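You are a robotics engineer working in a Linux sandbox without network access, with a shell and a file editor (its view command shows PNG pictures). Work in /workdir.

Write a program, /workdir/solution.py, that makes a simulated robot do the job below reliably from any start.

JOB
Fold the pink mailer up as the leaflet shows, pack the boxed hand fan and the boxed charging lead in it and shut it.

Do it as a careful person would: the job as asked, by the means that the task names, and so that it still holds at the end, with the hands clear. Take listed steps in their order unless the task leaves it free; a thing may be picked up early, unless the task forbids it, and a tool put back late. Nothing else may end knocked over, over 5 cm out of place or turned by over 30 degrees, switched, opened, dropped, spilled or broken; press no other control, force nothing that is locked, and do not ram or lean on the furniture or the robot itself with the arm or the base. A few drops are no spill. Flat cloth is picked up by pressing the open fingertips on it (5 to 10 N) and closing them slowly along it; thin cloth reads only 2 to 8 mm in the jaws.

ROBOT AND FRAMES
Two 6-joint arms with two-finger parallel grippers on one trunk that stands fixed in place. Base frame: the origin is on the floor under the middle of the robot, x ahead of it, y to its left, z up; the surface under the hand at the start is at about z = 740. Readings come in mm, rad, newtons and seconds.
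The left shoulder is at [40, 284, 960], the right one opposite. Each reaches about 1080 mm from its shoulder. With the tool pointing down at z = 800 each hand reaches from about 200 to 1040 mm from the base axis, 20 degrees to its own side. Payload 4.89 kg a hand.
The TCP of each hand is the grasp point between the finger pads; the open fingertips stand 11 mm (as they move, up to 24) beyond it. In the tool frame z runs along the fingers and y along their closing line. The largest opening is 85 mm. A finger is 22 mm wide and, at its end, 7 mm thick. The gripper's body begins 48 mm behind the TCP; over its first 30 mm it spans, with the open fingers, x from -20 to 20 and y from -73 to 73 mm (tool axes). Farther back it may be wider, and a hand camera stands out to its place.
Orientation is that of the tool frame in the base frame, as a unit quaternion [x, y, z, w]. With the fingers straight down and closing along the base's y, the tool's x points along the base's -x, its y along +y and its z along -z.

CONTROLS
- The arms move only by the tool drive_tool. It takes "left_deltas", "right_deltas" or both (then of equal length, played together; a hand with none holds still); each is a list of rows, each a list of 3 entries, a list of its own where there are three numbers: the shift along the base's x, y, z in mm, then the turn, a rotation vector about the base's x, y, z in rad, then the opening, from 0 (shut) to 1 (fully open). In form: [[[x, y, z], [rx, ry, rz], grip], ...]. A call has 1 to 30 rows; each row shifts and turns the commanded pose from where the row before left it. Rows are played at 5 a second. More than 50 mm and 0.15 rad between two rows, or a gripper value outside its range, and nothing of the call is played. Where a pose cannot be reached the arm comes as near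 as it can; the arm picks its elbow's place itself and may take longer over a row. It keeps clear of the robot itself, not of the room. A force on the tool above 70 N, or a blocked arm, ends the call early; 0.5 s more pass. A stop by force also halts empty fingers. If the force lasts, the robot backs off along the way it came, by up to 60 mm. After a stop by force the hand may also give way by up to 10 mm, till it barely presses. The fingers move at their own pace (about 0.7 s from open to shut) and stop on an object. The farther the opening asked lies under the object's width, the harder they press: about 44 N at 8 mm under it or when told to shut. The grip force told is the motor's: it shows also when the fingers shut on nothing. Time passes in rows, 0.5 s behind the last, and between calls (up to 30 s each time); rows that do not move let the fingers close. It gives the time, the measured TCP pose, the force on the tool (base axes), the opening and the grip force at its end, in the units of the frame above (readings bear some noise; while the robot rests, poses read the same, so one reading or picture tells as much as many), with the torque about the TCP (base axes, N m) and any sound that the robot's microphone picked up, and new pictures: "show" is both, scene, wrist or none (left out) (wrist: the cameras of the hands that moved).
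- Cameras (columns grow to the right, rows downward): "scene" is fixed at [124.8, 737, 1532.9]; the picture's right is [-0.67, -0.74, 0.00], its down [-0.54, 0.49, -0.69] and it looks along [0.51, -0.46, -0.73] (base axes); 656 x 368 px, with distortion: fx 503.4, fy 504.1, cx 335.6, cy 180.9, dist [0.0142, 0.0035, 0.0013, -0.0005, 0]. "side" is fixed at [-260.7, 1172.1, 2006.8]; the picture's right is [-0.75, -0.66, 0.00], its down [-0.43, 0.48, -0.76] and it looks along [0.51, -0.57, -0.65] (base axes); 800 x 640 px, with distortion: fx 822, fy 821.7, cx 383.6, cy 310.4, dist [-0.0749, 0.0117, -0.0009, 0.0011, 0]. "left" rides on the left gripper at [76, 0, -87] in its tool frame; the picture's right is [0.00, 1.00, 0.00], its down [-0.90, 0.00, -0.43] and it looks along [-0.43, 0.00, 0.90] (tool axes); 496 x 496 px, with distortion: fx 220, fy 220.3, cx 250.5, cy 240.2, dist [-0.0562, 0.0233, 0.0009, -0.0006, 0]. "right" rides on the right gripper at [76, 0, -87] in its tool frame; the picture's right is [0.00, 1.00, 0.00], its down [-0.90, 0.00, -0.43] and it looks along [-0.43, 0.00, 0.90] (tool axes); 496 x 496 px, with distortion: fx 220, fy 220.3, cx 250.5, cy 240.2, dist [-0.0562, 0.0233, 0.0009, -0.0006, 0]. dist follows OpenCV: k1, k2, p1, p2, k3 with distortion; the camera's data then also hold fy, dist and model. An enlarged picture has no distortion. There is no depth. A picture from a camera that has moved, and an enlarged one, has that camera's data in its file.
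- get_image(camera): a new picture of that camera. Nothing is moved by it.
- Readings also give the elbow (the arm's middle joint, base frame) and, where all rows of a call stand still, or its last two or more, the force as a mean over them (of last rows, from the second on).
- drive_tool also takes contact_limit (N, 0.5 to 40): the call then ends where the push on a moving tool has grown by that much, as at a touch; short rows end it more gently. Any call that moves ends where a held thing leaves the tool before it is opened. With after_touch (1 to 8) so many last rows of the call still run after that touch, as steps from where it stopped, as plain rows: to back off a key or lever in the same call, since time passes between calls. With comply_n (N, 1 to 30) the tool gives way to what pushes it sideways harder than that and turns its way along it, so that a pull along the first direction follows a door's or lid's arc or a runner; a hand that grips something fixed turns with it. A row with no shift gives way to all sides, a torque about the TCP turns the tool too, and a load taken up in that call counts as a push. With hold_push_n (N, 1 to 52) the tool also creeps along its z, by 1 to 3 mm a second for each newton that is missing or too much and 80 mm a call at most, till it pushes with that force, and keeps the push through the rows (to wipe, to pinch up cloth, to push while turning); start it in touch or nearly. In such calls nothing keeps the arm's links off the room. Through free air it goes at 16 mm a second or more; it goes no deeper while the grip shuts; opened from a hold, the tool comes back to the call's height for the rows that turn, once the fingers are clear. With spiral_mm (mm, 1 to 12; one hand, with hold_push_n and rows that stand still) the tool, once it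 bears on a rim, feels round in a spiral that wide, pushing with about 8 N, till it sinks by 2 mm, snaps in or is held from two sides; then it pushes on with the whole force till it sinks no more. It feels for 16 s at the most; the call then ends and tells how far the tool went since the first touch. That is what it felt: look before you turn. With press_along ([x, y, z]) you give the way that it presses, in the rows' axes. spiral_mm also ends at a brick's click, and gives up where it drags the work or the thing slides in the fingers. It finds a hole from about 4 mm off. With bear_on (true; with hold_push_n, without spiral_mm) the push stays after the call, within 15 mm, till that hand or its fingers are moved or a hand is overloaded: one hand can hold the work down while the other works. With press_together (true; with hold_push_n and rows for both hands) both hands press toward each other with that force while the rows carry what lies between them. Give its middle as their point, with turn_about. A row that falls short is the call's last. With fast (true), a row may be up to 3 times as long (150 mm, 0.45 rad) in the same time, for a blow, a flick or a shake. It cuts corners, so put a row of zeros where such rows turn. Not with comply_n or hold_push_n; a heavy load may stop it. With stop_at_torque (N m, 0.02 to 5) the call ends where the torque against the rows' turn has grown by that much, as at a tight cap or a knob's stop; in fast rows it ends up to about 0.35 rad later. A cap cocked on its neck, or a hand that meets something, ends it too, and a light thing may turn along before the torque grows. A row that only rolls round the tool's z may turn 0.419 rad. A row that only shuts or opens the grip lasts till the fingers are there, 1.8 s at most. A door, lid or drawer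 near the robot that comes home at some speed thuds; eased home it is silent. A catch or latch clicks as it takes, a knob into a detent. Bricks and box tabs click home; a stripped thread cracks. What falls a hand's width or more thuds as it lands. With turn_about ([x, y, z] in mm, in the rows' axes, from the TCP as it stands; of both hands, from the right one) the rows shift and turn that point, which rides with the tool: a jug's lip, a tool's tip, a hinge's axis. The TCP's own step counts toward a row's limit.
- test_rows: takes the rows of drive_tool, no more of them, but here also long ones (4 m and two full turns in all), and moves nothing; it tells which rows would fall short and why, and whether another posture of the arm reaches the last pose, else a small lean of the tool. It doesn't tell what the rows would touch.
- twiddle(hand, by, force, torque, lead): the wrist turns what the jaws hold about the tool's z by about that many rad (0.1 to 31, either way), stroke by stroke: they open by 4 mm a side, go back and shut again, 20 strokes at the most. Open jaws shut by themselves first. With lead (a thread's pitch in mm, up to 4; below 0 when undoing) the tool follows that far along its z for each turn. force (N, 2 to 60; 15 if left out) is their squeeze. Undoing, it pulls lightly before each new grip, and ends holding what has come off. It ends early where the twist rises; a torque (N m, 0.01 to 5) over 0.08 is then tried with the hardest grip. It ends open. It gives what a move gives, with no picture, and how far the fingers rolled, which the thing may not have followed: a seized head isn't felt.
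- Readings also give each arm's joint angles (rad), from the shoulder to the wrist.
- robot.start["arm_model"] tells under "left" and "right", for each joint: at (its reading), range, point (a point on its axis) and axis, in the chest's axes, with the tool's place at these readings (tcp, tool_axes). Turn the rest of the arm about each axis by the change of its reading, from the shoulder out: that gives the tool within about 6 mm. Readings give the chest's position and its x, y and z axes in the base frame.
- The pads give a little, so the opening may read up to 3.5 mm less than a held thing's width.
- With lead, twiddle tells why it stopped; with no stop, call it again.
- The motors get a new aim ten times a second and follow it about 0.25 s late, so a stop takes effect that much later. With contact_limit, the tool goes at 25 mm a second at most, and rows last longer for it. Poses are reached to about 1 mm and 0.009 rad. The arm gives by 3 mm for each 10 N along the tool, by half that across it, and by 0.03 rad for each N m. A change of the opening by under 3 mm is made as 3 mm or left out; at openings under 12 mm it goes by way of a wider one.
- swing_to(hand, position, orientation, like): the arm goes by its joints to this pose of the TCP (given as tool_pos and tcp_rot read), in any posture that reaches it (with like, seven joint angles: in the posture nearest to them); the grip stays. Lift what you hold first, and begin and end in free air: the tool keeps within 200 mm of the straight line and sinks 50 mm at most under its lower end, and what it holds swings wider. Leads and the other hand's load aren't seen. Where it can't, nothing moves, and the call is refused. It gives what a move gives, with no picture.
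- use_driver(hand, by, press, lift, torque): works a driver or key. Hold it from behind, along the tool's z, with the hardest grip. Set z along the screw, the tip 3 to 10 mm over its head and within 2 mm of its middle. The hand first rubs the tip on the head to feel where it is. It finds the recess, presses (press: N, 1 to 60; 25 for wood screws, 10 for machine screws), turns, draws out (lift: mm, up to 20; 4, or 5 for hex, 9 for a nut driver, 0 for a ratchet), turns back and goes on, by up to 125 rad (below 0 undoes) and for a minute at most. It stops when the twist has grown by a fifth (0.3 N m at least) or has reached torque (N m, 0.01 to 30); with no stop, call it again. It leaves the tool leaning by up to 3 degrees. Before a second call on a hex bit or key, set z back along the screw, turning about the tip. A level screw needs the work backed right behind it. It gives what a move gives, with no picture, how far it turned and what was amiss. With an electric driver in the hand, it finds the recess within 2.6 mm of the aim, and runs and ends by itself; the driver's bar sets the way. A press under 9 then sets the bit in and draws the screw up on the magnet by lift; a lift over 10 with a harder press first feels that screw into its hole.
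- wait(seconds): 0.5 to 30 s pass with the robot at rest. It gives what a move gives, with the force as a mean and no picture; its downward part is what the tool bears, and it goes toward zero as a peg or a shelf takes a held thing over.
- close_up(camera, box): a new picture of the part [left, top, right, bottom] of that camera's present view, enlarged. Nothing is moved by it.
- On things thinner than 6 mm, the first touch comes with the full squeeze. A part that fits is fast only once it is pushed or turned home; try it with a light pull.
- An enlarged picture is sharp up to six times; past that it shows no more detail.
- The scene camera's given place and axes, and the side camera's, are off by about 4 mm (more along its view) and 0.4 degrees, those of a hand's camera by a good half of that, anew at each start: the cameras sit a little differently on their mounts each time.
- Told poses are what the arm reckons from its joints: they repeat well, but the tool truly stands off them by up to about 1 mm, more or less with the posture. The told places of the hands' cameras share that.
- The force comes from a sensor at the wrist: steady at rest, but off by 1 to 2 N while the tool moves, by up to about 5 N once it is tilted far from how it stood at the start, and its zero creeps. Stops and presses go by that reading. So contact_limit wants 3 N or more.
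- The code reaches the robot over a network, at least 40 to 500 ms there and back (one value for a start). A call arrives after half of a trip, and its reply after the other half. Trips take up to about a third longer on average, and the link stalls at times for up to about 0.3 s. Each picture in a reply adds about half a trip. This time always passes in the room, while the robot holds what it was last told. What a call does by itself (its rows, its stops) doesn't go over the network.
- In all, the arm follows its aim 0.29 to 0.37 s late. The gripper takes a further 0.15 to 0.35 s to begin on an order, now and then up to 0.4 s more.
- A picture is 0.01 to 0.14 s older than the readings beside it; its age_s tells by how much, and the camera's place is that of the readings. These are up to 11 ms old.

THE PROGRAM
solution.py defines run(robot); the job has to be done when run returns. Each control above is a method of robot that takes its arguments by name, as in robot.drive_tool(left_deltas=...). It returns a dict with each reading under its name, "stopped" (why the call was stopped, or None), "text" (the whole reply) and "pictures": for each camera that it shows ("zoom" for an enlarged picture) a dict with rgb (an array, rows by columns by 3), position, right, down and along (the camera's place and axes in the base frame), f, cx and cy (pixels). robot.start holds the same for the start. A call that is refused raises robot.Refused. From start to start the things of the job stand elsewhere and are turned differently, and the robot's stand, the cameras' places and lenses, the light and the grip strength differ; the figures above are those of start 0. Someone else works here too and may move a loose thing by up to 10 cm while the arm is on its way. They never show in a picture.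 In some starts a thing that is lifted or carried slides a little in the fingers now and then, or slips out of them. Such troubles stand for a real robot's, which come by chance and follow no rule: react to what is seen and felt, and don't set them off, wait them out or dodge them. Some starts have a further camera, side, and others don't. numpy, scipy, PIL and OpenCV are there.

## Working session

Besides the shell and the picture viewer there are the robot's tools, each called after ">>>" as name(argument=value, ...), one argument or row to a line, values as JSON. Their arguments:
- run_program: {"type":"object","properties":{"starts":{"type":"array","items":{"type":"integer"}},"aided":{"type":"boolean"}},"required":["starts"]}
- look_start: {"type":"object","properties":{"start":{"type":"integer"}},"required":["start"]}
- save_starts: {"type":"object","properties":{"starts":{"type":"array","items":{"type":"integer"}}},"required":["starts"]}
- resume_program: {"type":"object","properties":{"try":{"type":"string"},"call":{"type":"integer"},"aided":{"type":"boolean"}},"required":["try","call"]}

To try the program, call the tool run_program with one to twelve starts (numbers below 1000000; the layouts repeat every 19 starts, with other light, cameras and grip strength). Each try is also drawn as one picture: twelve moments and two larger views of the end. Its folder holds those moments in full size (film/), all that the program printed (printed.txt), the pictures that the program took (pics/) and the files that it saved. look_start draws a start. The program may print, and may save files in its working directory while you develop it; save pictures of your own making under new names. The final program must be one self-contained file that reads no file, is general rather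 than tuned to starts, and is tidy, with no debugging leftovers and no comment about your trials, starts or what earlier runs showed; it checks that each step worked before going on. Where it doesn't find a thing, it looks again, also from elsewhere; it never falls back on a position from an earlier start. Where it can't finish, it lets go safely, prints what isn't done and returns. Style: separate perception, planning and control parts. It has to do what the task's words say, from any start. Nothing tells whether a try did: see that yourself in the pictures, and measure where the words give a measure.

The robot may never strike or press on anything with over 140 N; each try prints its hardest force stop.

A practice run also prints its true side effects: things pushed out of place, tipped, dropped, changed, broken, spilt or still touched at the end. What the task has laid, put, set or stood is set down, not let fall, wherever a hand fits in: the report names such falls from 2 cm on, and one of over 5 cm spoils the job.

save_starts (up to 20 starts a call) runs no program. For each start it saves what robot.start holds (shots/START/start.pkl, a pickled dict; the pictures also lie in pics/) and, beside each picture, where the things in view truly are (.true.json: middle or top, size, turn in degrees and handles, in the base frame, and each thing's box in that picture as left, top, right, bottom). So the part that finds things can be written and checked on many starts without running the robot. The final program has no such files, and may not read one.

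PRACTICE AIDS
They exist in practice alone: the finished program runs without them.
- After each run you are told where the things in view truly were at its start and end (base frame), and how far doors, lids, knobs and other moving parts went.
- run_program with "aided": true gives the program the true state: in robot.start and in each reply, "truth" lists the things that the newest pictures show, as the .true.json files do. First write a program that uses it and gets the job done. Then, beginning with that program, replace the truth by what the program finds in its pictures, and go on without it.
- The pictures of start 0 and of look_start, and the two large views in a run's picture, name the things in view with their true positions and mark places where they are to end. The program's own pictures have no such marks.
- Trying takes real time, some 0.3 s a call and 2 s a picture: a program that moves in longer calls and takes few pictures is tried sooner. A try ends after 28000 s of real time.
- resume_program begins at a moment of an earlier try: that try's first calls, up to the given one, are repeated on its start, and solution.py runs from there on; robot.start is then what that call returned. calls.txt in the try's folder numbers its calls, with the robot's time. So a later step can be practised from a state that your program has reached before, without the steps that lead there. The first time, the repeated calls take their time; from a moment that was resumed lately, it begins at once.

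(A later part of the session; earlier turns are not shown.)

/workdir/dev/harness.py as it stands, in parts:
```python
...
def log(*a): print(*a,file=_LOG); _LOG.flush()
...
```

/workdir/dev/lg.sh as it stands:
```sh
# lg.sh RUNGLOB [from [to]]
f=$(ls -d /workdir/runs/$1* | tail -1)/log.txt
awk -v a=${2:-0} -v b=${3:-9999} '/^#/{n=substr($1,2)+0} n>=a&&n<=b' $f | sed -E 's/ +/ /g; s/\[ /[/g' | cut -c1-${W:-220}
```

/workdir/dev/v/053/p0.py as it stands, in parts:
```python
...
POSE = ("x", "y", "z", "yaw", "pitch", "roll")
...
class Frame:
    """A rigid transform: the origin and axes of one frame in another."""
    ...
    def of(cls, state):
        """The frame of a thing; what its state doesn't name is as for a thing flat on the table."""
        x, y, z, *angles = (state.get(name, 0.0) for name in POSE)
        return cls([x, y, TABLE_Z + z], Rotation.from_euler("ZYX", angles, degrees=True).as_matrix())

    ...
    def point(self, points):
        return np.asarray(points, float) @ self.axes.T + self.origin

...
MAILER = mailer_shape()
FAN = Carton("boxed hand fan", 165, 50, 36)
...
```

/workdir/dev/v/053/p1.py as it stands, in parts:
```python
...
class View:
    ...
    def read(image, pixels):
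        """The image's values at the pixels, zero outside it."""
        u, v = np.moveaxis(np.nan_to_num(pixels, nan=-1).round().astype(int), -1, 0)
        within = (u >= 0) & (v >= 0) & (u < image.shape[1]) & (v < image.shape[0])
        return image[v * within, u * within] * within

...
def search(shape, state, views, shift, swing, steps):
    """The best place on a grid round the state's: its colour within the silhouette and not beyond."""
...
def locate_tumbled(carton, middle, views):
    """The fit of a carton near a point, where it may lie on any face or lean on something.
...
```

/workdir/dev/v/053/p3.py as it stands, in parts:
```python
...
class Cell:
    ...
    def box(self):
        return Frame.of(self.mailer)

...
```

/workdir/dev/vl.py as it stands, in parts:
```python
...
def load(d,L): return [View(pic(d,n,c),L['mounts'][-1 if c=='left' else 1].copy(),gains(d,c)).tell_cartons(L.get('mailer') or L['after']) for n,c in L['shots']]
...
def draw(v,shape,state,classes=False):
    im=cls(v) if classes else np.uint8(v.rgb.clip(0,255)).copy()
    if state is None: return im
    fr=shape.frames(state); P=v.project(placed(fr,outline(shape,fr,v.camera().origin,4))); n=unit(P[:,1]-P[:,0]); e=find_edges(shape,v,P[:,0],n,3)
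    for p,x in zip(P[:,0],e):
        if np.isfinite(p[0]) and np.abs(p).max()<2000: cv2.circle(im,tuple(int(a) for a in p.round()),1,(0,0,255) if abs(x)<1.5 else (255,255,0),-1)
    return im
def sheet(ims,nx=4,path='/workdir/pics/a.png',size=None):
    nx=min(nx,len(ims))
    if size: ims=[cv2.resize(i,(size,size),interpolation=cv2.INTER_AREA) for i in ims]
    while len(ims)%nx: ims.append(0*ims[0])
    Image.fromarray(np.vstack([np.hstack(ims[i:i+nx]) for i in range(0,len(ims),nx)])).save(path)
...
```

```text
truly, at the end (base frame, mm): pink mailer middle [645.0, 117.0, 741.0], turned -90.0 degrees; boxed hand fan middle [623.0, 118.0, 761.0], turned -90.0 degrees; pink mailer inside top [649.0, 117.0, 743.0], turned -90.0 degrees; boxed charging lead middle [679.0, 118.0, 752.0], turned -90.0 degrees; pink mailer right wall top middle [645.0, 11.0, 817.0], turned to 88.5 degrees (shut 90.0, open 0.0); pink mailer left wall top middle [644.0, 222.0, 816.0], turned to 90.9 degrees (shut 90.0, open 0.0); pink mailer right outer wall middle [645.0, 8.0, 779.0], turned to 89.6 degrees (shut 90.0, open 0.0); pink mailer right lid wing middle [646.0, 19.0, 786.0], turned to 89.2 degrees (shut 90.0, open 0.0); pink mailer left outer wall middle [644.0, 225.0, 779.0], turned to 89.6 degrees (shut 90.0, open 0.0); pink mailer left lid wing middle [645.0, 214.0, 786.0], turned to 89.2 degrees (shut 90.0, open 0.0); pink mailer right back ear middle [681.0, 12.0, 777.0], turned to 89.6 degrees (shut 90.0, open 0.0); pink mailer left back ear middle [680.0, 222.0, 777.0], turned to 89.6 degrees (shut 90.0, open 0.0); pink mailer right inner wall middle [645.0, 15.0, 780.0], turned to 90.9 degrees (shut 90.0, open 0.0); pink mailer left inner wall middle [644.0, 218.0,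 779.0], turned to 88.6 degrees (shut 90.0, open 0.0); pink mailer right front ear middle [609.0, 11.0, 778.0], turned to 89.6 degrees (shut 90.0, open 0.0); pink mailer left front ear middle [607.0, 221.0, 778.0], turned to 89.6 degrees (shut 90.0, open 0.0)
truly, parts that move: pink mailer left front ear turns from 90 (shut) to 0 (open) degrees: -0 at the start, -30.7 to 153.9 on the way, 89.6 at the end; pink mailer left outer wall turns from 90 (shut) to 0 (open) degrees: -0 at the start, -0.7 to 90.3 on the way, 89.6 at the end; pink mailer left wall top turns from 90 (shut) to 0 (open) degrees: 0 at the start, -0.8 to 99.5 on the way, 90.9 at the end; pink mailer front wall turns from 90 (shut) to 0 (open) degrees: 0 at the start, 0 to 147.9 on the way, 89.3 at the end; pink mailer left inner wall turns from 90 (shut) to 0 (open) degrees: 0 at the start, 0 to 108.8 on the way, 88.6 at the end; pink mailer left back ear turns from 90 (shut) to 0 (open) degrees: 0 at the start, -34.4 to 152.3 on the way, 89.6 at the end; pink mailer right front ear turns from 90 (shut) to 0 (open) degrees: -0 at the start, -30.7 to 153.5 on the way, 89.6 at the end; pink mailer back wall turns from 90 (shut) to 0 (open) degrees: -0 at the start, -0 to 149.7 on the way, 91 at the end
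The mailer is folded, packed and shut.

start 211: the program ran to its end; ended at 725 s after 378 calls; force stops 0; side effects: none; picture: runs/053_start211/film.png
truly, at the start (base frame, mm): pink mailer middle [579.0, 152.0, 741.0], turned -101.0 degrees; boxed hand fan middle [646.0, -226.0, 758.0], turned -38.0 degrees; pink mailer inside top [583.0, 151.0, 743.0], turned -101.0 degrees; boxed charging lead middle [872.0, -91.0, 749.0], turned 144.0 degrees; pink mailer left inner wall middle [624.0, 374.0, 741.0], turned to 0.0 degrees (shut 90.0, open 0.0); pink mailer left wall top middle [616.0, 335.0, 741.0], turned to 0.0 degrees (shut 90.0, open 0.0); pink mailer left outer wall middle [608.0, 295.0, 741.0], turned to -0.0 degrees (shut 90.0, open 0.0); pink mailer left back ear middle [706.0, 264.0, 741.0], turned to 0.0 degrees (shut 90.0, open 0.0); mailer leaflet middle [826.0, 558.0, 873.0], turned -72.0 degrees; electric cross screwdriver middle [613.0, -571.0, 899.0], turned 0.0 degrees; pink mailer left front ear middle [505.0, 305.0, 741.0], turned to -0.0 degrees (shut 90.0, open 0.0); pink mailer left lid wing middle [807.0, 233.0, 741.0], turned to 0.0 degrees (shut 90.0, open 0.0); cross screwdriver middle [698.0, -571.0, 841.0], turned 0.0 degrees; way bar (green end pushed in: it drives in; red: o middle [613.0, -575.0, 848.0], slid to 5.0 (shut -5.0, open 5.0); pink mailer back wall middle [681.0, 131.0, 741.0], turned to -0.0 degrees (shut 90.0, open 0.0); electric cross screwdriver shaft middle [613.0, -570.0, 795.0], turned to -0.0 degrees (shut 0.0, open 360.0)
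truly, at the end (base frame, mm): pink mailer middle [644.0, 87.0, 741.0], turned -90.0 degrees; boxed hand fan middle [617.0, 89.0, 761.0], turned -90.0 degrees; pink mailer inside top [648.0, 87.0, 743.0], turned -90.0 degrees; boxed charging lead middle [676.0, 90.0, 752.0], turned 90.0 degrees; pink mailer right wall top middle [644.0, -18.0, 817.0], turned to 89.0 degrees (shut 90.0, open 0.0); pink mailer left wall top middle [644.0, 193.0, 817.0], turned to 88.3 degrees (shut 90.0, open 0.0); pink mailer right outer wall middle [644.0, -21.0, 779.0], turned to 89.6 degrees (shut 90.0, open 0.0); pink mailer right lid wing middle [645.0, -10.0, 786.0], turned to 89.2 degrees (shut 90.0, open 0.0); pink mailer left outer wall middle [644.0, 196.0, 779.0], turned to 89.6 degrees (shut 90.0, open 0.0); pink mailer left lid wing middle [644.0, 185.0, 786.0], turned to 89.2 degrees (shut 90.0, open 0.0); pink mailer right back ear middle [680.0, -18.0, 777.0], turned to 89.6 degrees (shut 90.0, open 0.0); pink mailer left back ear middle [679.0, 193.0, 777.0], turned to 89.6 degrees (shut 90.0, open 0.0); pink mailer right inner wall middle [644.0, -14.0, 780.0], turned to 90.5 degrees (shut 90.0, open 0.0); pink mailer left inner wall middle [644.0, 189.0, 780.0], turned to 91.1 degrees (shut 90.0, open 0.0); pink mailer right front ear middle [608.0, -18.0, 778.0], turned to 89.6 degrees (shut 90.0, open 0.0); pink mailer left front ear middle [607.0, 192.0, 778.0], turned to 89.6 degrees (shut 90.0, open 0.0)
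truly, parts that move: pink mailer left inner wall turns from 90 (shut) to 0 (open) degrees: 0 at the start, 0 to 109.8 on the way, 91.1 at the end; pink mailer left wall top turns from 90 (shut) to 0 (open) degrees: 0 at the start, -0.8 to 99.2 on the way, 88.3 at the end; pink mailer left outer wall turns from 90 (shut) to 0 (open) degrees: -0 at the start, -1.2 to 90.3 on the way, 89.6 at the end; pink mailer left back ear turns from 90 (shut) to 0 (open) degrees: 0 at the start, -31 to 152.9 on the way, 89.6 at the end; pink mailer left front ear turns from 90 (shut) to 0 (open) degrees: -0 at the start, -44.2 to 157 on the way, 89.6 at the end; pink mailer left lid wing turns from 90 (shut) to 0 (open) degrees: 0 at the start, 0 to 96.1 on the way, 89.2 at the end; way bar (green end pushed in: it drives in; red: o slides from -5 (shut) to 5 (open) mm: 5 at the start, 5 to 5 on the way, 5 at the end; pink mailer back wall turns from 90 (shut) to 0 (open) degrees: -0 at the start, -0 to 148.9 on the way, 91 at the end
The mailer is folded, packed and shut.

start 213: the program ran to its end; ended at 644 s after 356 calls; force stops 0; side effects: none; picture: runs/053_start213/film.png
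truly, at the start (base frame, mm): pink mailer middle [674.0, 67.0, 741.0], turned -86.0 degrees; boxed hand fan middle [914.0, -215.0, 758.0], turned -177.0 degrees; pink mailer inside top [678.0, 67.0, 743.0], turned -86.0 degrees; boxed charging lead middle [673.0, -284.0, 749.0], turned 114.0 degrees; electric cross screwdriver middle [713.0, -621.0, 899.0], turned 0.0 degrees; pink mailer left outer wall middle [664.0, 213.0, 741.0], turned to -0.0 degrees (shut 90.0, open 0.0); pink mailer left front ear middle [562.0, 195.0, 741.0], turned to -0.0 degrees (shut 90.0, open 0.0); pink mailer left wall top middle [661.0, 253.0, 741.0], turned to 0.0 degrees (shut 90.0, open 0.0); pink mailer left inner wall middle [658.0, 294.0, 741.0], turned to 0.0 degrees (shut 90.0, open 0.0); pink mailer front wall middle [571.0, 60.0, 741.0], turned to 0.0 degrees (shut 90.0, open 0.0); pink mailer left back ear middle [767.0, 209.0, 741.0], turned to 0.0 degrees (shut 90.0, open 0.0); way bar (green end pushed in: it drives in; red: o middle [713.0, -626.0, 848.0], slid to 5.0 (shut -5.0, open 5.0); cross screwdriver middle [798.0, -621.0, 841.0], turned 0.0 degrees; pink mailer back wall middle [778.0, 74.0, 741.0], turned to -0.0 degrees (shut 90.0, open 0.0); electric cross screwdriver shaft middle [713.0, -620.0, 795.0], turned to -0.0 degrees (shut 0.0, open 360.0); pink mailer left lid wing middle [872.0, 207.0, 741.0], turned to 0.0 degrees (shut 90.0, open 0.0)
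truly, at the end (base frame, mm): pink mailer middle [646.0, 87.0, 741.0], turned -90.0 degrees; boxed hand fan middle [618.0, 89.0, 761.0], turned -90.0 degrees; pink mailer inside top [650.0, 87.0, 743.0], turned -90.0 degrees; pink mailer right wall top middle [646.0, -19.0, 817.0], turned to 89.6 degrees (shut 90.0, open 0.0); pink mailer left wall top middle [645.0, 192.0, 817.0], turned to 88.9 degrees (shut 90.0, open 0.0); pink mailer right outer wall middle [646.0, -22.0, 779.0], turned to 89.6 degrees (shut 90.0, open 0.0); pink mailer right lid wing middle [647.0, -11.0, 786.0], turned to 89.2 degrees (shut 90.0, open 0.0); pink mailer left outer wall middle [645.0, 195.0, 779.0], turned to 89.6 degrees (shut 90.0, open 0.0); pink mailer left lid wing middle [646.0, 184.0, 786.0], turned to 89.2 degrees (shut 90.0, open 0.0); pink mailer right back ear middle [682.0, -18.0, 777.0], turned to 89.6 degrees (shut 90.0, open 0.0); pink mailer left back ear middle [681.0, 192.0, 777.0], turned to 89.6 degrees (shut 90.0, open 0.0); pink mailer right inner wall middle [646.0, -15.0, 780.0], turned to 89.8 degrees (shut 90.0, open 0.0); pink mailer left inner wall middle [645.0, 188.0, 780.0], turned to 90.6 degrees (shut 90.0, open 0.0); pink mailer right front ear middle [609.0, -19.0, 778.0], turned to 89.6 degrees (shut 90.0, open 0.0); pink mailer left front ear middle [609.0, 192.0, 778.0], turned to 89.6 degrees (shut 90.0, open 0.0); pink mailer lid middle [646.0, 87.0, 814.0], turned to 90.8 degrees (shut 90.0, open 0.0)
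truly, parts that move: pink mailer left outer wall turns from 90 (shut) to 0 (open) degrees: -0 at the start, -0.8 to 90.3 on the way, 89.6 at the end; pink mailer left front ear turns from 90 (shut) to 0 (open) degrees: -0 at the start, -34.1 to 153.7 on the way, 89.6 at the end; pink mailer left wall top turns from 90 (shut) to 0 (open) degrees: 0 at the start, -0.8 to 99.7 on the way, 88.9 at the end; pink mailer left inner wall turns from 90 (shut) to 0 (open) degrees: 0 at the start, 0 to 107.6 on the way, 90.6 at the end; pink mailer front wall turns from 90 (shut) to 0 (open) degrees: 0 at the start, 0 to 148.7 on the way, 89.3 at the end; pink mailer left back ear turns from 90 (shut) to 0 (open) degrees: 0 at the start, -32.5 to 152.2 on the way, 89.6 at the end; way bar (green end pushed in: it drives in; red: o slides from -5 (shut) to 5 (open) mm: 5 at the start, 5 to 5 on the way, 5 at the end; pink mailer back wall turns from 90 (shut) to 0 (open) degrees: -0 at the start, -0 to 149.3 on the way, 91 at the end
The mailer is folded, packed and shut.

start 215: the program ran to its end; ended at 648 s after 362 calls; force stops 0; side effects: none; picture: runs/053_start215/film.png
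truly, at the start (base frame, mm): pink mailer middle [668.0, 113.0, 741.0], turned -103.0 degrees; boxed hand fan middle [913.0, -215.0, 758.0], turned 176.0 degrees; pink mailer inside top [672.0, 112.0, 743.0], turned -103.0 degrees; boxed charging lead middle [750.0, -193.0, 749.0], turned -147.0 degrees; pink mailer front wall middle [567.0, 137.0, 741.0], turned to 0.0 degrees (shut 90.0, open 0.0); pink mailer left front ear middle [600.0, 268.0, 741.0], turned to -0.0 degrees (shut 90.0, open 0.0); electric cross screwdriver middle [613.0, -571.0, 899.0], turned 0.0 degrees; pink mailer right front ear middle [537.0, 5.0, 741.0], turned to -0.0 degrees (shut 90.0, open 0.0); pink mailer left outer wall middle [702.0, 255.0, 741.0], turned to -0.0 degrees (shut 90.0, open 0.0); cross screwdriver middle [698.0, -571.0, 841.0], turned 0.0 degrees; way bar (green end pushed in: it drives in; red: o middle [613.0, -575.0, 848.0], slid to 5.0 (shut -5.0, open 5.0); pink mailer left wall top middle [711.0, 295.0, 741.0], turned to 0.0 degrees (shut 90.0, open 0.0); pink mailer right outer wall middle [634.0, -29.0, 741.0], turned to -0.0 degrees (shut 90.0, open 0.0); pink mailer left inner wall middle [721.0, 334.0, 741.0], turned to 0.0 degrees (shut 90.0, open 0.0); pink mailer back wall middle [769.0, 89.0, 741.0], turned to -0.0 degrees (shut 90.0, open 0.0); pink mailer right wall top middle [625.0, -69.0, 741.0], turned to 0.0 degrees (shut 90.0, open 0.0)
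truly, at the end (base frame, mm): pink mailer middle [645.0, 94.0, 741.0], turned -90.0 degrees; boxed hand fan middle [952.0, -144.0, 758.0], turned 175.0 degrees; pink mailer inside top [649.0, 94.0, 743.0], turned -90.0 degrees; boxed charging lead middle [680.0, 96.0, 752.0], turned -90.0 degrees; pink mailer left lid wing middle [722.0, 220.0, 881.0], turned to 0.1 degrees (shut 90.0, open 0.0); pink mailer tuck flap middle [729.0, 95.0, 979.0], turned to 12.3 degrees (shut 90.0, open 0.0); pink mailer left wall top middle [645.0, 200.0, 817.0], turned to 89.8 degrees (shut 90.0, open 0.0); pink mailer lid middle [722.0, 95.0, 881.0], turned to -7.3 degrees (shut 90.0, open 0.0); pink mailer left outer wall middle [645.0, 203.0, 779.0], turned to 89.6 degrees (shut 90.0, open 0.0); pink mailer left back ear middle [682.0, 200.0, 778.0], turned to 89.6 degrees (shut 90.0, open 0.0); pink mailer left inner wall middle [645.0, 196.0, 780.0], turned to 89.6 degrees (shut 90.0, open 0.0); pink mailer left front ear middle [608.0, 199.0, 778.0], turned to 89.6 degrees (shut 90.0, open 0.0); pink mailer back wall middle [712.0, 95.0, 779.0], turned to 89.2 degrees (shut 90.0, open 0.0); pink mailer front wall middle [578.0, 94.0, 779.0], turned to 89.2 degrees (shut 90.0, open 0.0); pink mailer right lid wing middle [723.0, -31.0, 881.0], turned to 0.0 degrees (shut 90.0, open 0.0); pink mailer right wall top middle [646.0, -11.0, 817.0], turned to 90.0 degrees (shut 90.0, open 0.0)
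truly, parts that move: pink mailer front wall turns from 90 (shut) to 0 (open) degrees: 0 at the start, 0 to 149.9 on the way, 89.2 at the end; pink mailer left front ear turns from 90 (shut) to 0 (open) degrees: -0 at the start, -39.3 to 154.5 on the way, 89.6 at the end; pink mailer right front ear turns from 90 (shut) to 0 (open) degrees: -0 at the start, -39.3 to 152.7 on the way, 89.6 at the end; pink mailer left outer wall turns from 90 (shut) to 0 (open) degrees: -0 at the start, -1.5 to 90.3 on the way, 89.6 at the end; way bar (green end pushed in: it drives in; red: o slides from -5 (shut) to 5 (open) mm: 5 at the start, 5 to 5 on the way, 5 at the end; pink mailer left wall top turns from 90 (shut) to 0 (open) degrees: 0 at the start, -0.7 to 99.7 on the way, 89.8 at the end; pink mailer right outer wall turns from 90 (shut) to 0 (open) degrees: -0 at the start, -0 to 90.3 on the way, 89.6 at the end; pink mailer left inner wall turns from 90 (shut) to 0 (open) degrees: 0 at the start, 0 to 109.6 on the way, 89.6 at the end
Stopped: the boxed hand fan can't be made out in the pictures. Not done: pack the boxed hand fan; bend the tuck flap; shut the lid.

start 216: the program ran to its end; ended at 708 s after 357 calls; force stops 0; side effects: none; picture: runs/053_start216/film.png
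truly, at the start (base frame, mm): pink mailer middle [697.0, 121.0, 741.0], turned -81.0 degrees; boxed hand fan middle [688.0, -216.0, 758.0], turned -26.0 degrees; pink mailer inside top [701.0, 121.0, 743.0], turned -81.0 degrees; boxed charging lead middle [835.0, -182.0, 749.0], turned -83.0 degrees; electric cross screwdriver middle [613.0, -521.0, 899.0], turned 0.0 degrees; cross screwdriver middle [698.0, -521.0, 841.0], turned 0.0 degrees; way bar (green end pushed in: it drives in; red: o middle [613.0, -526.0, 848.0], slid to 5.0 (shut -5.0, open 5.0); pink mailer right inner wall middle [733.0, -103.0, 741.0], turned to 0.0 degrees (shut 90.0, open 0.0); pink mailer left front ear middle [574.0, 238.0, 741.0], turned to -0.0 degrees (shut 90.0, open 0.0); pink mailer right wall top middle [727.0, -64.0, 741.0], turned to 0.0 degrees (shut 90.0, open 0.0); electric cross screwdriver shaft middle [613.0, -520.0, 795.0], turned to -0.0 degrees (shut 0.0, open 360.0); pink mailer right front ear middle [617.0, -29.0, 741.0], turned to -0.0 degrees (shut 90.0, open 0.0); pink mailer right outer wall middle [720.0, -23.0, 741.0], turned to -0.0 degrees (shut 90.0, open 0.0); pink mailer front wall middle [595.0, 104.0, 741.0], turned to 0.0 degrees (shut 90.0, open 0.0); pink mailer left outer wall middle [674.0, 265.0, 741.0], turned to -0.0 degrees (shut 90.0, open 0.0); pink mailer left wall top middle [667.0, 305.0, 741.0], turned to 0.0 degrees (shut 90.0, open 0.0)
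truly, at the end (base frame, mm): pink mailer middle [647.0, 92.0, 741.0], turned -90.0 degrees; boxed hand fan middle [623.0, 90.0, 761.0], turned -90.0 degrees; pink mailer inside top [651.0, 92.0, 743.0], turned -90.0 degrees; boxed charging lead middle [678.0, 93.0, 752.0], turned -90.0 degrees; pink mailer right wall top middle [648.0, -14.0, 817.0], turned to 89.0 degrees (shut 90.0, open 0.0); pink mailer left wall top middle [646.0, 197.0, 817.0], turned to 88.9 degrees (shut 90.0, open 0.0); pink mailer right outer wall middle [648.0, -17.0, 779.0], turned to 89.6 degrees (shut 90.0, open 0.0); pink mailer right lid wing middle [648.0, -6.0, 786.0], turned to 89.2 degrees (shut 90.0, open 0.0); pink mailer left outer wall middle [646.0, 200.0, 779.0], turned to 89.6 degrees (shut 90.0, open 0.0); pink mailer left lid wing middle [647.0, 189.0, 786.0], turned to 89.2 degrees (shut 90.0, open 0.0); pink mailer right back ear middle [683.0, -13.0, 777.0], turned to 89.6 degrees (shut 90.0, open 0.0); pink mailer left back ear middle [682.0, 197.0, 777.0], turned to 89.6 degrees (shut 90.0, open 0.0); pink mailer right inner wall middle [648.0, -10.0, 780.0], turned to 90.5 degrees (shut 90.0, open 0.0); pink mailer left inner wall middle [646.0, 193.0, 780.0], turned to 90.6 degrees (shut 90.0, open 0.0); pink mailer right front ear middle [611.0, -14.0, 778.0], turned to 89.6 degrees (shut 90.0, open 0.0); pink mailer left front ear middle [610.0, 196.0, 778.0], turned to 89.6 degrees (shut 90.0, open 0.0)
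truly, parts that move: way bar (green end pushed in: it drives in; red: o slides from -5 (shut) to 5 (open) mm: 5 at the start, 5 to 5 on the way, 5 at the end; pink mailer right inner wall turns from 90 (shut) to 0 (open) degrees: 0 at the start, 0 to 110.2 on the way, 90.5 at the end; pink mailer left front ear turns from 90 (shut) to 0 (open) degrees: -0 at the start, -33.8 to 152.3 on the way, 89.6 at the end; pink mailer right wall top turns from 90 (shut) to 0 (open) degrees: 0 at the start, -0.8 to 99.5 on the way, 89 at the end; electric cross screwdriver shaft turns from 0 (shut) to 360 (open) degrees: -0 at the start, -0 to -0 on the way, -0 at the end; pink mailer right front ear turns from 90 (shut) to 0 (open) degrees: -0 at the start, -33.8 to 153.7 on the way, 89.6 at the end; pink mailer right outer wall turns from 90 (shut) to 0 (open) degrees: -0 at the start, -0 to 90.3 on the way, 89.6 at the end; pink mailer front wall turns from 90 (shut) to 0 (open) degrees: 0 at the start, 0 to 148.6 on the way, 89.3 at the end
The mailer is folded, packed and shut.

start 217: the program ran to its end; ended at 734 s after 355 calls; force stops 0; side effects: none; picture: runs/053_start217/film.png
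truly, at the start (base frame, mm): pink mailer middle [661.0, 166.0, 741.0], turned -92.0 degrees; boxed hand fan middle [614.0, -175.0, 758.0], turned -153.0 degrees; pink mailer inside top [665.0, 166.0, 743.0], turned -92.0 degrees; boxed charging lead middle [856.0, -171.0, 749.0], turned -97.0 degrees; electric cross screwdriver middle [663.0, -521.0, 899.0], turned 0.0 degrees; pink mailer right inner wall middle [654.0, -61.0, 741.0], turned to 0.0 degrees (shut 90.0, open 0.0); way bar (green end pushed in: it drives in; red: o middle [663.0, -526.0, 848.0], slid to 5.0 (shut -5.0, open 5.0); cross screwdriver middle [748.0, -521.0, 841.0], turned 0.0 degrees; pink mailer right wall top middle [656.0, -20.0, 741.0], turned to 0.0 degrees (shut 90.0, open 0.0); pink mailer left front ear middle [562.0, 304.0, 741.0], turned to -0.0 degrees (shut 90.0, open 0.0); pink mailer left wall top middle [667.0, 353.0, 741.0], turned to 0.0 degrees (shut 90.0, open 0.0); pink mailer left outer wall middle [665.0, 312.0, 741.0], turned to -0.0 degrees (shut 90.0, open 0.0); electric cross screwdriver shaft middle [663.0, -520.0, 795.0], turned to -0.0 degrees (shut 0.0, open 360.0); pink mailer left inner wall middle [668.0, 393.0, 741.0], turned to 0.0 degrees (shut 90.0, open 0.0); pink mailer right outer wall middle [657.0, 20.0, 741.0], turned to -0.0 degrees (shut 90.0, open 0.0); pink mailer front wall middle [557.0, 169.0, 741.0], turned to 0.0 degrees (shut 90.0, open 0.0)
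truly, at the end (base frame, mm): pink mailer middle [673.0, 105.0, 741.0], turned -90.0 degrees; boxed hand fan middle [648.0, 106.0, 761.0], turned -90.0 degrees; pink mailer inside top [677.0, 105.0, 743.0], turned -90.0 degrees; boxed charging lead middle [704.0, 107.0, 752.0], turned -91.0 degrees; pink mailer right wall top middle [673.0, -1.0, 817.0], turned to 89.3 degrees (shut 90.0, open 0.0); pink mailer left wall top middle [673.0, 210.0, 817.0], turned to 88.0 degrees (shut 90.0, open 0.0); pink mailer right lid wing middle [674.0, 7.0, 786.0], turned to 89.2 degrees (shut 90.0, open 0.0); pink mailer right outer wall middle [673.0, -4.0, 779.0], turned to 89.6 degrees (shut 90.0, open 0.0); pink mailer right back ear middle [709.0, 0.0, 777.0], turned to 89.6 degrees (shut 90.0, open 0.0); pink mailer left lid wing middle [673.0, 202.0, 786.0], turned to 89.2 degrees (shut 90.0, open 0.0); pink mailer left outer wall middle [673.0, 213.0, 779.0], turned to 89.6 degrees (shut 90.0, open 0.0); pink mailer right inner wall middle [673.0, 3.0, 780.0], turned to 90.1 degrees (shut 90.0, open 0.0); pink mailer left back ear middle [709.0, 210.0, 777.0], turned to 89.6 degrees (shut 90.0, open 0.0); pink mailer left inner wall middle [673.0, 206.0, 780.0], turned to 91.5 degrees (shut 90.0, open 0.0); pink mailer right front ear middle [636.0, 0.0, 778.0], turned to 89.6 degrees (shut 90.0, open 0.0); pink mailer left front ear middle [636.0, 210.0, 778.0], turned to 89.6 degrees (shut 90.0, open 0.0)
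truly, parts that move: pink mailer right inner wall turns from 90 (shut) to 0 (open) degrees: 0 at the start, 0 to 101.2 on the way, 90.1 at the end; way bar (green end pushed in: it drives in; red: o slides from -5 (shut) to 5 (open) mm: 5 at the start, 5 to 5 on the way, 5 at the end; pink mailer right wall top turns from 90 (shut) to 0 (open) degrees: 0 at the start, -1.1 to 98.9 on the way, 89.3 at the end; pink mailer left front ear turns from 90 (shut) to 0 (open) degrees: -0 at the start, -34.8 to 156.8 on the way, 89.6 at the end; pink mailer left wall top turns from 90 (shut) to 0 (open) degrees: 0 at the start, -0.8 to 99.4 on the way, 88 at the end; pink mailer left outer wall turns from 90 (shut) to 0 (open) degrees: -0 at the start, -0.6 to 90.3 on the way, 89.6 at the end; electric cross screwdriver shaft turns from 0 (shut) to 360 (open) degrees: -0 at the start, -0 to -0 on the way, -0 at the end; pink mailer left inner wall turns from 90 (shut) to 0 (open) degrees: 0 at the start, 0 to 109.7 on the way, 91.5 at the end
The mailer is folded, packed and shut.

start 219: the program ran to its end; ended at 171 s after 69 calls; force stops 0; side effects: none; picture: runs/053_start219/film.png
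truly, at the start (base frame, mm): pink mailer middle [670.0, 133.0, 741.0], turned -98.0 degrees; boxed hand fan middle [713.0, -230.0, 758.0], turned -113.0 degrees; pink mailer inside top [674.0, 133.0, 743.0], turned -98.0 degrees; boxed charging lead middle [909.0, -132.0, 749.0], turned -103.0 degrees; pink mailer left front ear middle [586.0, 281.0, 741.0], turned to -0.0 degrees (shut 90.0, open 0.0); pink mailer front wall middle [567.0, 147.0, 741.0], turned to 0.0 degrees (shut 90.0, open 0.0); pink mailer left outer wall middle [690.0, 278.0, 741.0], turned to 0.0 degrees (shut 90.0, open 0.0); pink mailer left wall top middle [695.0, 318.0, 741.0], turned to 0.0 degrees (shut 90.0, open 0.0); electric cross screwdriver middle [713.0, -571.0, 899.0], turned 0.0 degrees; pink mailer right inner wall middle [640.0, -92.0, 741.0], turned to 0.0 degrees (shut 90.0, open 0.0); pink mailer left inner wall middle [701.0, 358.0, 741.0], turned to 0.0 degrees (shut 90.0, open 0.0); pink mailer right front ear middle [551.0, 13.0, 741.0], turned to -0.0 degrees (shut 90.0, open 0.0); pink mailer left back ear middle [790.0, 253.0, 741.0], turned to 0.0 degrees (shut 90.0, open 0.0); pink mailer back wall middle [774.0, 119.0, 741.0], turned to -0.0 degrees (shut 90.0, open 0.0); pink mailer right wall top middle [645.0, -52.0, 741.0], turned to 0.0 degrees (shut 90.0, open 0.0); way bar (green end pushed in: it drives in; red: o middle [713.0, -576.0, 848.0], slid to 5.0 (shut -5.0, open 5.0)
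truly, at the end (base frame, mm): pink mailer middle [671.0, 133.0, 742.0], turned -98.0 degrees; boxed hand fan middle [713.0, -230.0, 758.0], turned -113.0 degrees; pink mailer inside top [675.0, 133.0, 743.0], turned -98.0 degrees; boxed charging lead middle [909.0, -132.0, 749.0], turned -103.0 degrees; pink mailer right back ear middle [755.0, -14.0, 742.0], turned to 0.1 degrees (shut 90.0, open 0.0); pink mailer back wall middle [774.0, 119.0, 742.0], turned to -0.0 degrees (shut 90.0, open 0.0); pink mailer right outer wall middle [651.0, -11.0, 742.0], turned to 0.0 degrees (shut 90.0, open 0.0); pink mailer right wall top middle [646.0, -52.0, 742.0], turned to -0.0 degrees (shut 90.0, open 0.0); pink mailer right lid wing middle [859.0, -19.0, 742.0], turned to 0.1 degrees (shut 90.0, open 0.0); pink mailer lid middle [876.0, 106.0, 742.0], turned to 0.0 degrees (shut 90.0, open 0.0); pink mailer right inner wall middle [641.0, -92.0, 742.0], turned to -0.0 degrees (shut 90.0, open 0.0); pink mailer right front ear middle [551.0, 13.0, 742.0], turned to -0.0 degrees (shut 90.0, open 0.0); pink mailer front wall middle [568.0, 147.0, 742.0], turned to 0.4 degrees (shut 90.0, open 0.0); pink mailer left back ear middle [791.0, 253.0, 742.0], turned to 0.0 degrees (shut 90.0, open 0.0); pink mailer tuck flap middle [973.0, 93.0, 742.0], turned to -0.0 degrees (shut 90.0, open 0.0); pink mailer left outer wall middle [690.0, 278.0, 742.0], turned to 0.0 degrees (shut 90.0, open 0.0)
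truly, parts that move: pink mailer left front ear turns from 90 (shut) to 0 (open) degrees: -0 at the start, -0 to -0 on the way, -0 at the end; pink mailer front wall turns from 90 (shut) to 0 (open) degrees: 0 at the start, 0 to 0.4 on the way, 0.4 at the end; pink mailer left outer wall turns from 90 (shut) to 0 (open) degrees: 0 at the start, 0 to 0 on the way, 0 at the end; pink mailer left wall top turns from 90 (shut) to 0 (open) degrees: 0 at the start, 0 to 0 on the way, -0 at the end; pink mailer right inner wall turns from 90 (shut) to 0 (open) degrees: 0 at the start, 0 to 0 on the way, -0 at the end; pink mailer left inner wall turns from 90 (shut) to 0 (open) degrees: 0 at the start, 0 to 0 on the way, 0 at the end; pink mailer right front ear turns from 90 (shut) to 0 (open) degrees: -0 at the start, -0 to -0 on the way, -0 at the end; pink mailer left back ear turns from 90 (shut) to 0 (open) degrees: 0 at the start, 0 to 0 on the way, 0 at the end
Stopped: the front wall doesn't stand up. Not done: fold the front wall up; make room to fold; fold the back wall up; fold the ears in; roll the side walls over; find the goods; pack the boxed charging lead; pack the boxed hand fan; bend the tuck flap; shut the lid.
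```

```bash
cd /workdir/dev; W=130 bash lg.sh 053_start219 9 42; W=130 bash lg.sh 053_start219 60 70 | tail -8;  echo; grep -E 'sight|==' ../runs/053_start215/log.txt | tail -9 | sed -E 's/ +/ /g' | cut -c1-150
```

```text
#9 19 fold_front_wall:1165 L[-140 -36 189][0 0 0]g85.1 
#10 20 approach:1024 R[49 82 70][0 0 0]g85.1 
 look#13 approach:1025 x1 n397 s0.93 [0.5 0. 0.7] 0.1s
#14 26 hold_down:1061 R[49 82 9][0 0 0]g85.1 
#15 28 hold_down:1062 R[49 83 7][3 -5 32]g86.1 
 look#18 hold_down:1064 x1 n334 s0.92 [0.5 0.1 0.7] 0.1s
#19 34 approach:1024 L[-39 -104 92][0 0 0]g85.1 
 look#22 approach:1025 x1 n195 s0.91 [-0.2 0.4 0.6] 0.1s
#23 38 pry:1125 L[-39 -105 7][0 0 0]g85.1 
#24 42 pry:1127 L[-40 -105 -1][0 -1 1]g85.1 
#25 44 pry:1133 L[-39 -99 -1][-2 -7 2]g86.4 
#26 45 pry:1136 L[-39 -99 -1][0 -13 4]g86.4 
#27 47 pry:1137 L[-40 -97 19][0 0 0]g85.1 !! {'stopped': 'stopped in row 3 (left hand): the held thing left the tool; the commande
#28 49 pry:1137 L[-38 -76 50][0 0 0]g85.1 
#29 51 pry:1138 L[-38 -107 7][0 -1 0]g85.1 
#30 55 fold_front_wall:1178 L[-40 27 30][0 -1 0]g85.1 
#31 64 fold_front_wall:1180 
#32 67 fold_front_wall:1181 L[-139 -38 190][1 0 0]g85.1 
 look#35 fold_front_wall:1184 x1 n299 s0.80 [-0.2 0.4 0.6] F=37/0 0.2s
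#36 73 fold_front_wall:1178 L[-40 27 31][0 0 0]g85.1 
#37 82 fold_front_wall:1180 
#38 85 fold_front_wall:1181 L[-139 -37 191][0 0 0]g85.1 
 look#41 fold_front_wall:1184 x1 n302 s0.80 [-0.2 0.4 0.6] F=38/0 0.2s
#42 92 fold_front_wall:1178 L[-40 27 30][0 0 1]g85.1 
#60 149 fold_front_wall:1178 L[-39 28 31][0 0 0]g85.1 
#61 158 fold_front_wall:1180 
#62 161 fold_front_wall:1181 L[-138 -37 192][1 -1 0]g85.1 
 look#65 fold_front_wall:1184 x1 n330 s0.92 [0.2 0.1 0.7] F=2/0 0.2s
#66 165 clear_hand:1693 L[-138 -37 191][1 0 0]g85.1 
#67 167 clear_hand:1695 L[-138 -37 302][0 0 0]g85.1 
#68 169 clear_hand:1693 R[48 82 7][2 -3 34]g86.4 
#69 171 clear_hand:1695 R[79 81 92][0 0 0]g85.1 

 sight#284 lead i2 [-1.2 35.5 10.1] [0.4 0. 0. ] [-0.1 -0.3 -1.9] n160 s0.86 1.8s
== pack the boxed hand fan after #284
 sight#292 fan i2 [309. 269.5 18.8] [86.2 0. 0. ] [-0.2 -0.4 0.8] n206 s0.89 1.9s
== pick_up after #292
 sight#316 fan s3 [238.4 310. 18. ] [84.3 0. 0. ] [ 1.1 -1.4 0. ] n110 s0.74 0.5s
 sight#330 fan s3 [238.4 309.8 18. ] [84.3 0. 0. ] [ 1. -1.5 0. ] n112 s0.75 0.4s
 sight#344 fan s3 [238.6 309.5 18. ] [84.2 0. 0. ] [ 0.7 -1.6 0. ] n111 s0.74 0.5s
 sight#358 fan s3 [238.6 309.7 18. ] [84.2 0. 0. ] [ 0.9 -1.6 0. ] n110 s0.74 0.5s
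 sight#358 fan i20 [238.6 309.7 18. ] [84.2 0. 0. ] [ 0.9 -1.6 0. ] n110 s0.74 8.3s
```

```bash
cd /workdir/dev; W=110 bash lg.sh 053_start215 293 316 | grep -v sight; python3 - <<'E'
from vl import *
ims=[]
d='/workdir/runs/053_start219'; R=pickle.load(open(d+'/rec.pkl','rb'))
L=[l for l in R['looks'] if any(n==35 for n,_ in l['shots'])][0]
V=load(d,L); ims+=[draw(v,MAILER,L['after'],c) for c in (0,1) for v in V]
d='/workdir/runs/053_start215'; R=pickle.load(open(d+'/rec.pkl','rb'))
L=R['sights'][-1]; print(L['shots'][:9]); L=dict(L,shots=L['shots'][5:7]); V=load(d,L)
f=locate_tumbled(FAN,Frame.of(L['after']).origin,V); print({k:round(float(f.state[k])) for k in POSE},f[1:])
ims+=[draw(v,FAN,L['after'],c) for c in (0,1) for v in V]
sheet(ims,size=440)
E
```

```text
#293 538 travel:1412 R[308 267 156][0 0 0]g85.2 
#296 540 pick_up:1454 R[308 267 81][1 0 0]g85.2 switch[1002 -445 760 -90 0]
#297 543 pick_up:1455 R[308 268 33][0 -1 5]g85.5 fan[952 -144 758 175 0]
#298 546 pick_up:1457 R[308 268 18][1 0 0]g0.0 
#299 549 release:1506 R[308 268 23][1 0 0]g60.8 
#300 550 release:1508 R[308 268 128][0 0 0]g60.8 
 look#302 pack:1515 x1 n93 s0.85 [-0.5 0.7 -0.3] 0.1s
#303 554 travel:1412 R[308 268 171][0 0 -1]g85.2 switch[941 -445 760 -90 0]
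#306 559 travel:1412 R[308 268 170][0 0 0]g85.2 
#309 566 travel:1412 R[213 34 370][1 0 1]g85.2 
#314 571 travel:1412 R[213 -86 371][2 0 0]g85.2 
[(305, 'right'), (308, 'right'), (311, 'right'), (313, 'left'), (316, 'right'), (319, 'right'), (322, 'right'), (325, 'right'), (327, 'left')]
{'x': 978, 'y': -168, 'z': 123, 'yaw': -42, 'pitch': -73, 'roll': 66} (42, np.float64(0.17355371900826447), np.False_)
```

View /workdir/pics/a.png

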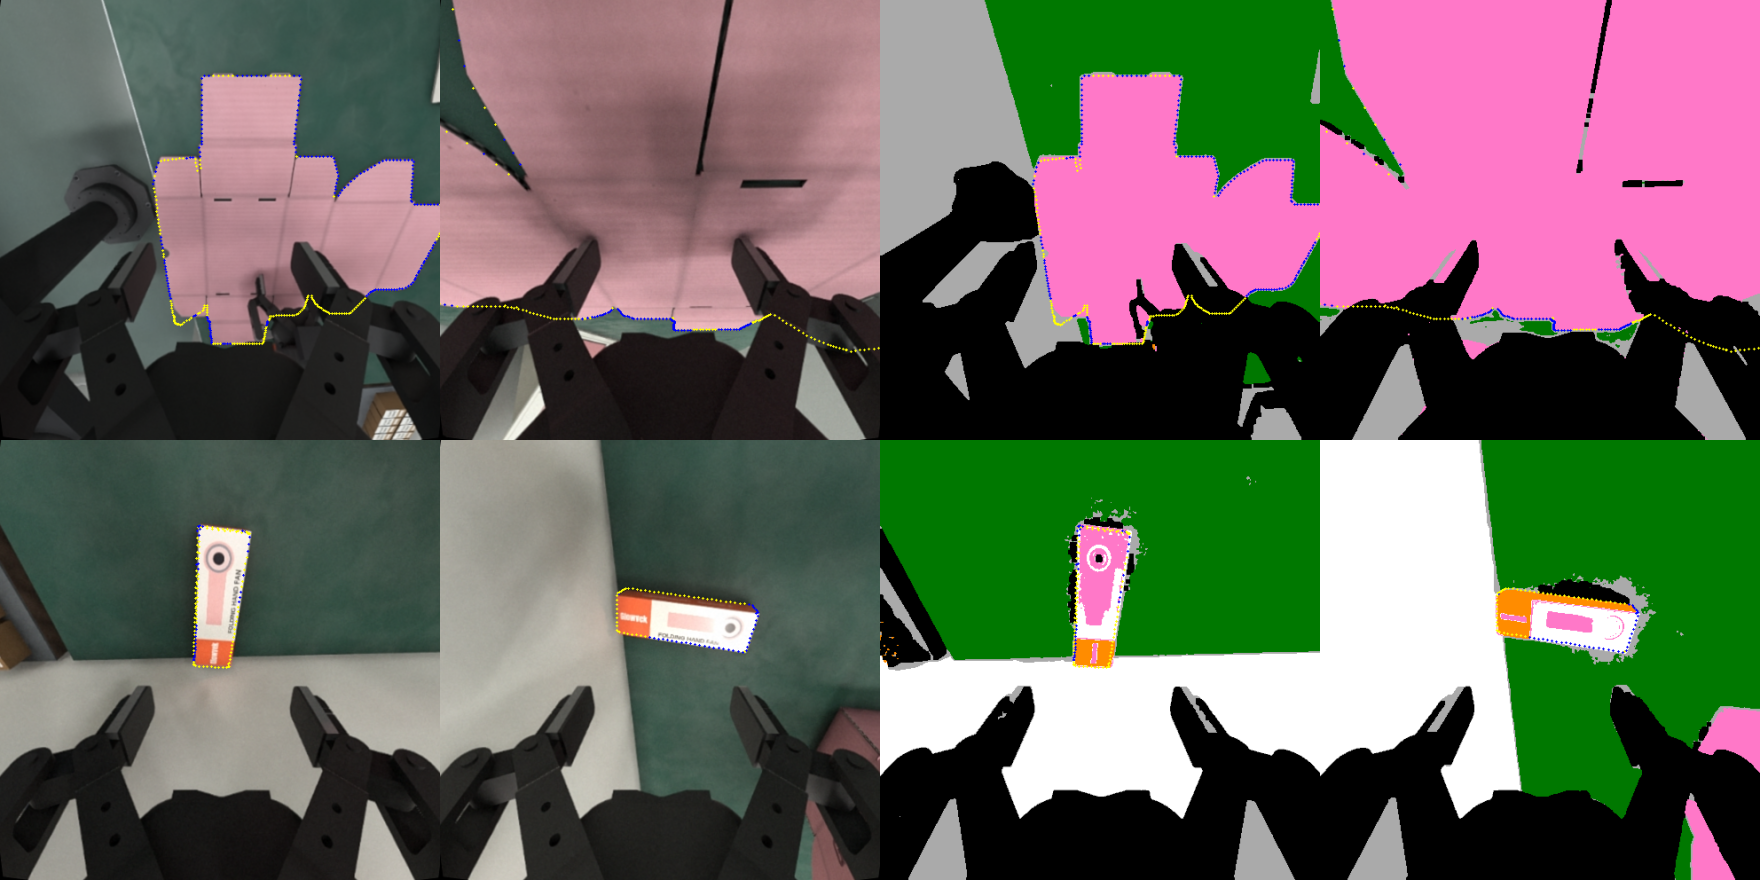

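```bash
cd /workdir/dev; python3 - <<'E'
from vl import *
import re
for d in sorted(glob.glob('/workdir/runs/04[59]*')+glob.glob('/workdir/runs/053*')):
    R=pickle.load(open(d+'/rec.pkl','rb')); S=R['states'][1]; box=Frame.of(S['mailer']); x=box.point([-40,-141.7,0])[0]-S['room'][0]
    t=open(d+'/log.txt').read().split('== fold the front')[1].split('==')[0]
    F=re.findall(r' F=(-?\d+/-?\d+)',t); L=[l for l in t.split('\n') if ' pry:' in l]
    z=[re.search(r'L\[(.*?)\]',l)[1].split()[2] for l in L[1:3]]
    if x<25 or len(F)>1: print(d[14:],int(d.split('start')[1])%19,round(x),S['room'][0],z,F[:3])
E
grep -c "" /dev/null; for r in 049 053; do for d in ../runs/$r*; do echo -n "$(basename $d | cut -c10-): "; grep -E 'look#.*(fold_back_wall|wall_angle|fold_ears|square_walls|shut_lid)' $d/log.txt | awk '{split($2,a,":"); printf "%s",substr(a[1],6,1)}'; grep -E 'look#.*shut_lid' $d/log.txt | grep -oE 's0\.[0-9]+|L=[0-9]+/[0-9]+' | tr '\n' ' '; echo -n '| '; done; done
```

```text
045_start1 1 -3 505.0 ['1', '52'] ['87/87']
045_start10 10 -20 555.0 ['0', '51'] ['85/87']
045_start3 3 -15 460.0 ['3', '4'] ['1/-0', '2/-0', '88/88']
045_start9 9 -15 505.0 ['3', '2'] ['88/88']
049_start115 1 -4 505.0 ['1', '1'] ['86/87']
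049_start116 2 -7 455.0 ['0', '0'] ['89/88']
049_start119 5 25 505.0 ['3', '2'] ['87/87']
049_start124 10 -21 555.0 ['0', '0'] ['86/87']
049_start130 16 -14 505.0 ['0', '0'] ['89/87']
049_start131 17 0 505.0 ['1', '2'] ['88/88']
053_start206 16 -14 505.0 ['0', '0'] ['88/88']
053_start207 17 -1 505.0 ['2', '2'] ['87/88']
053_start210 1 -3 505.0 ['2', '2'] ['88/87']
053_start211 2 -11 460.0 ['1', '0'] ['89/89']
053_start213 4 -25 555.0 ['1', '0'] ['87/88']
053_start217 8 15 505.0 ['2', '2'] ['88/88']
053_start219 10 -20 555.0 ['-1', '-1'] ['37/0', '38/0', '38/0']
0
115: beeeaals0.80 L=90/90 | 116: beeeaals0.83 L=90/90 | 119: beeea| 120: beeeaals0.80 L=90/91 | 124: beeeaals0.82 L=90/91 | 130: beeeaals0.81 L=90/90 | 131: beeeaals0.83 L=90/91 | 132: beeeaals0.82 L=90/90 | 205: beeeaals0.74 L=88/90 | 206: beeeaals0.68 L=89/91 | 207: beeeaals0.77 L=90/90 | 208: beeeaals0.66 L=89/90 | 209: beeeaals0.74 L=90/90 | 210: beeeaals0.69 L=89/91 | 211: beeeaals0.75 L=90/91 | 213: beeeaals0.71 L=89/91 | 215: beeeaa| 216: beeeaals0.73 L=89/91 | 217: beeeaals0.72 L=89/90 | 219: | 
```

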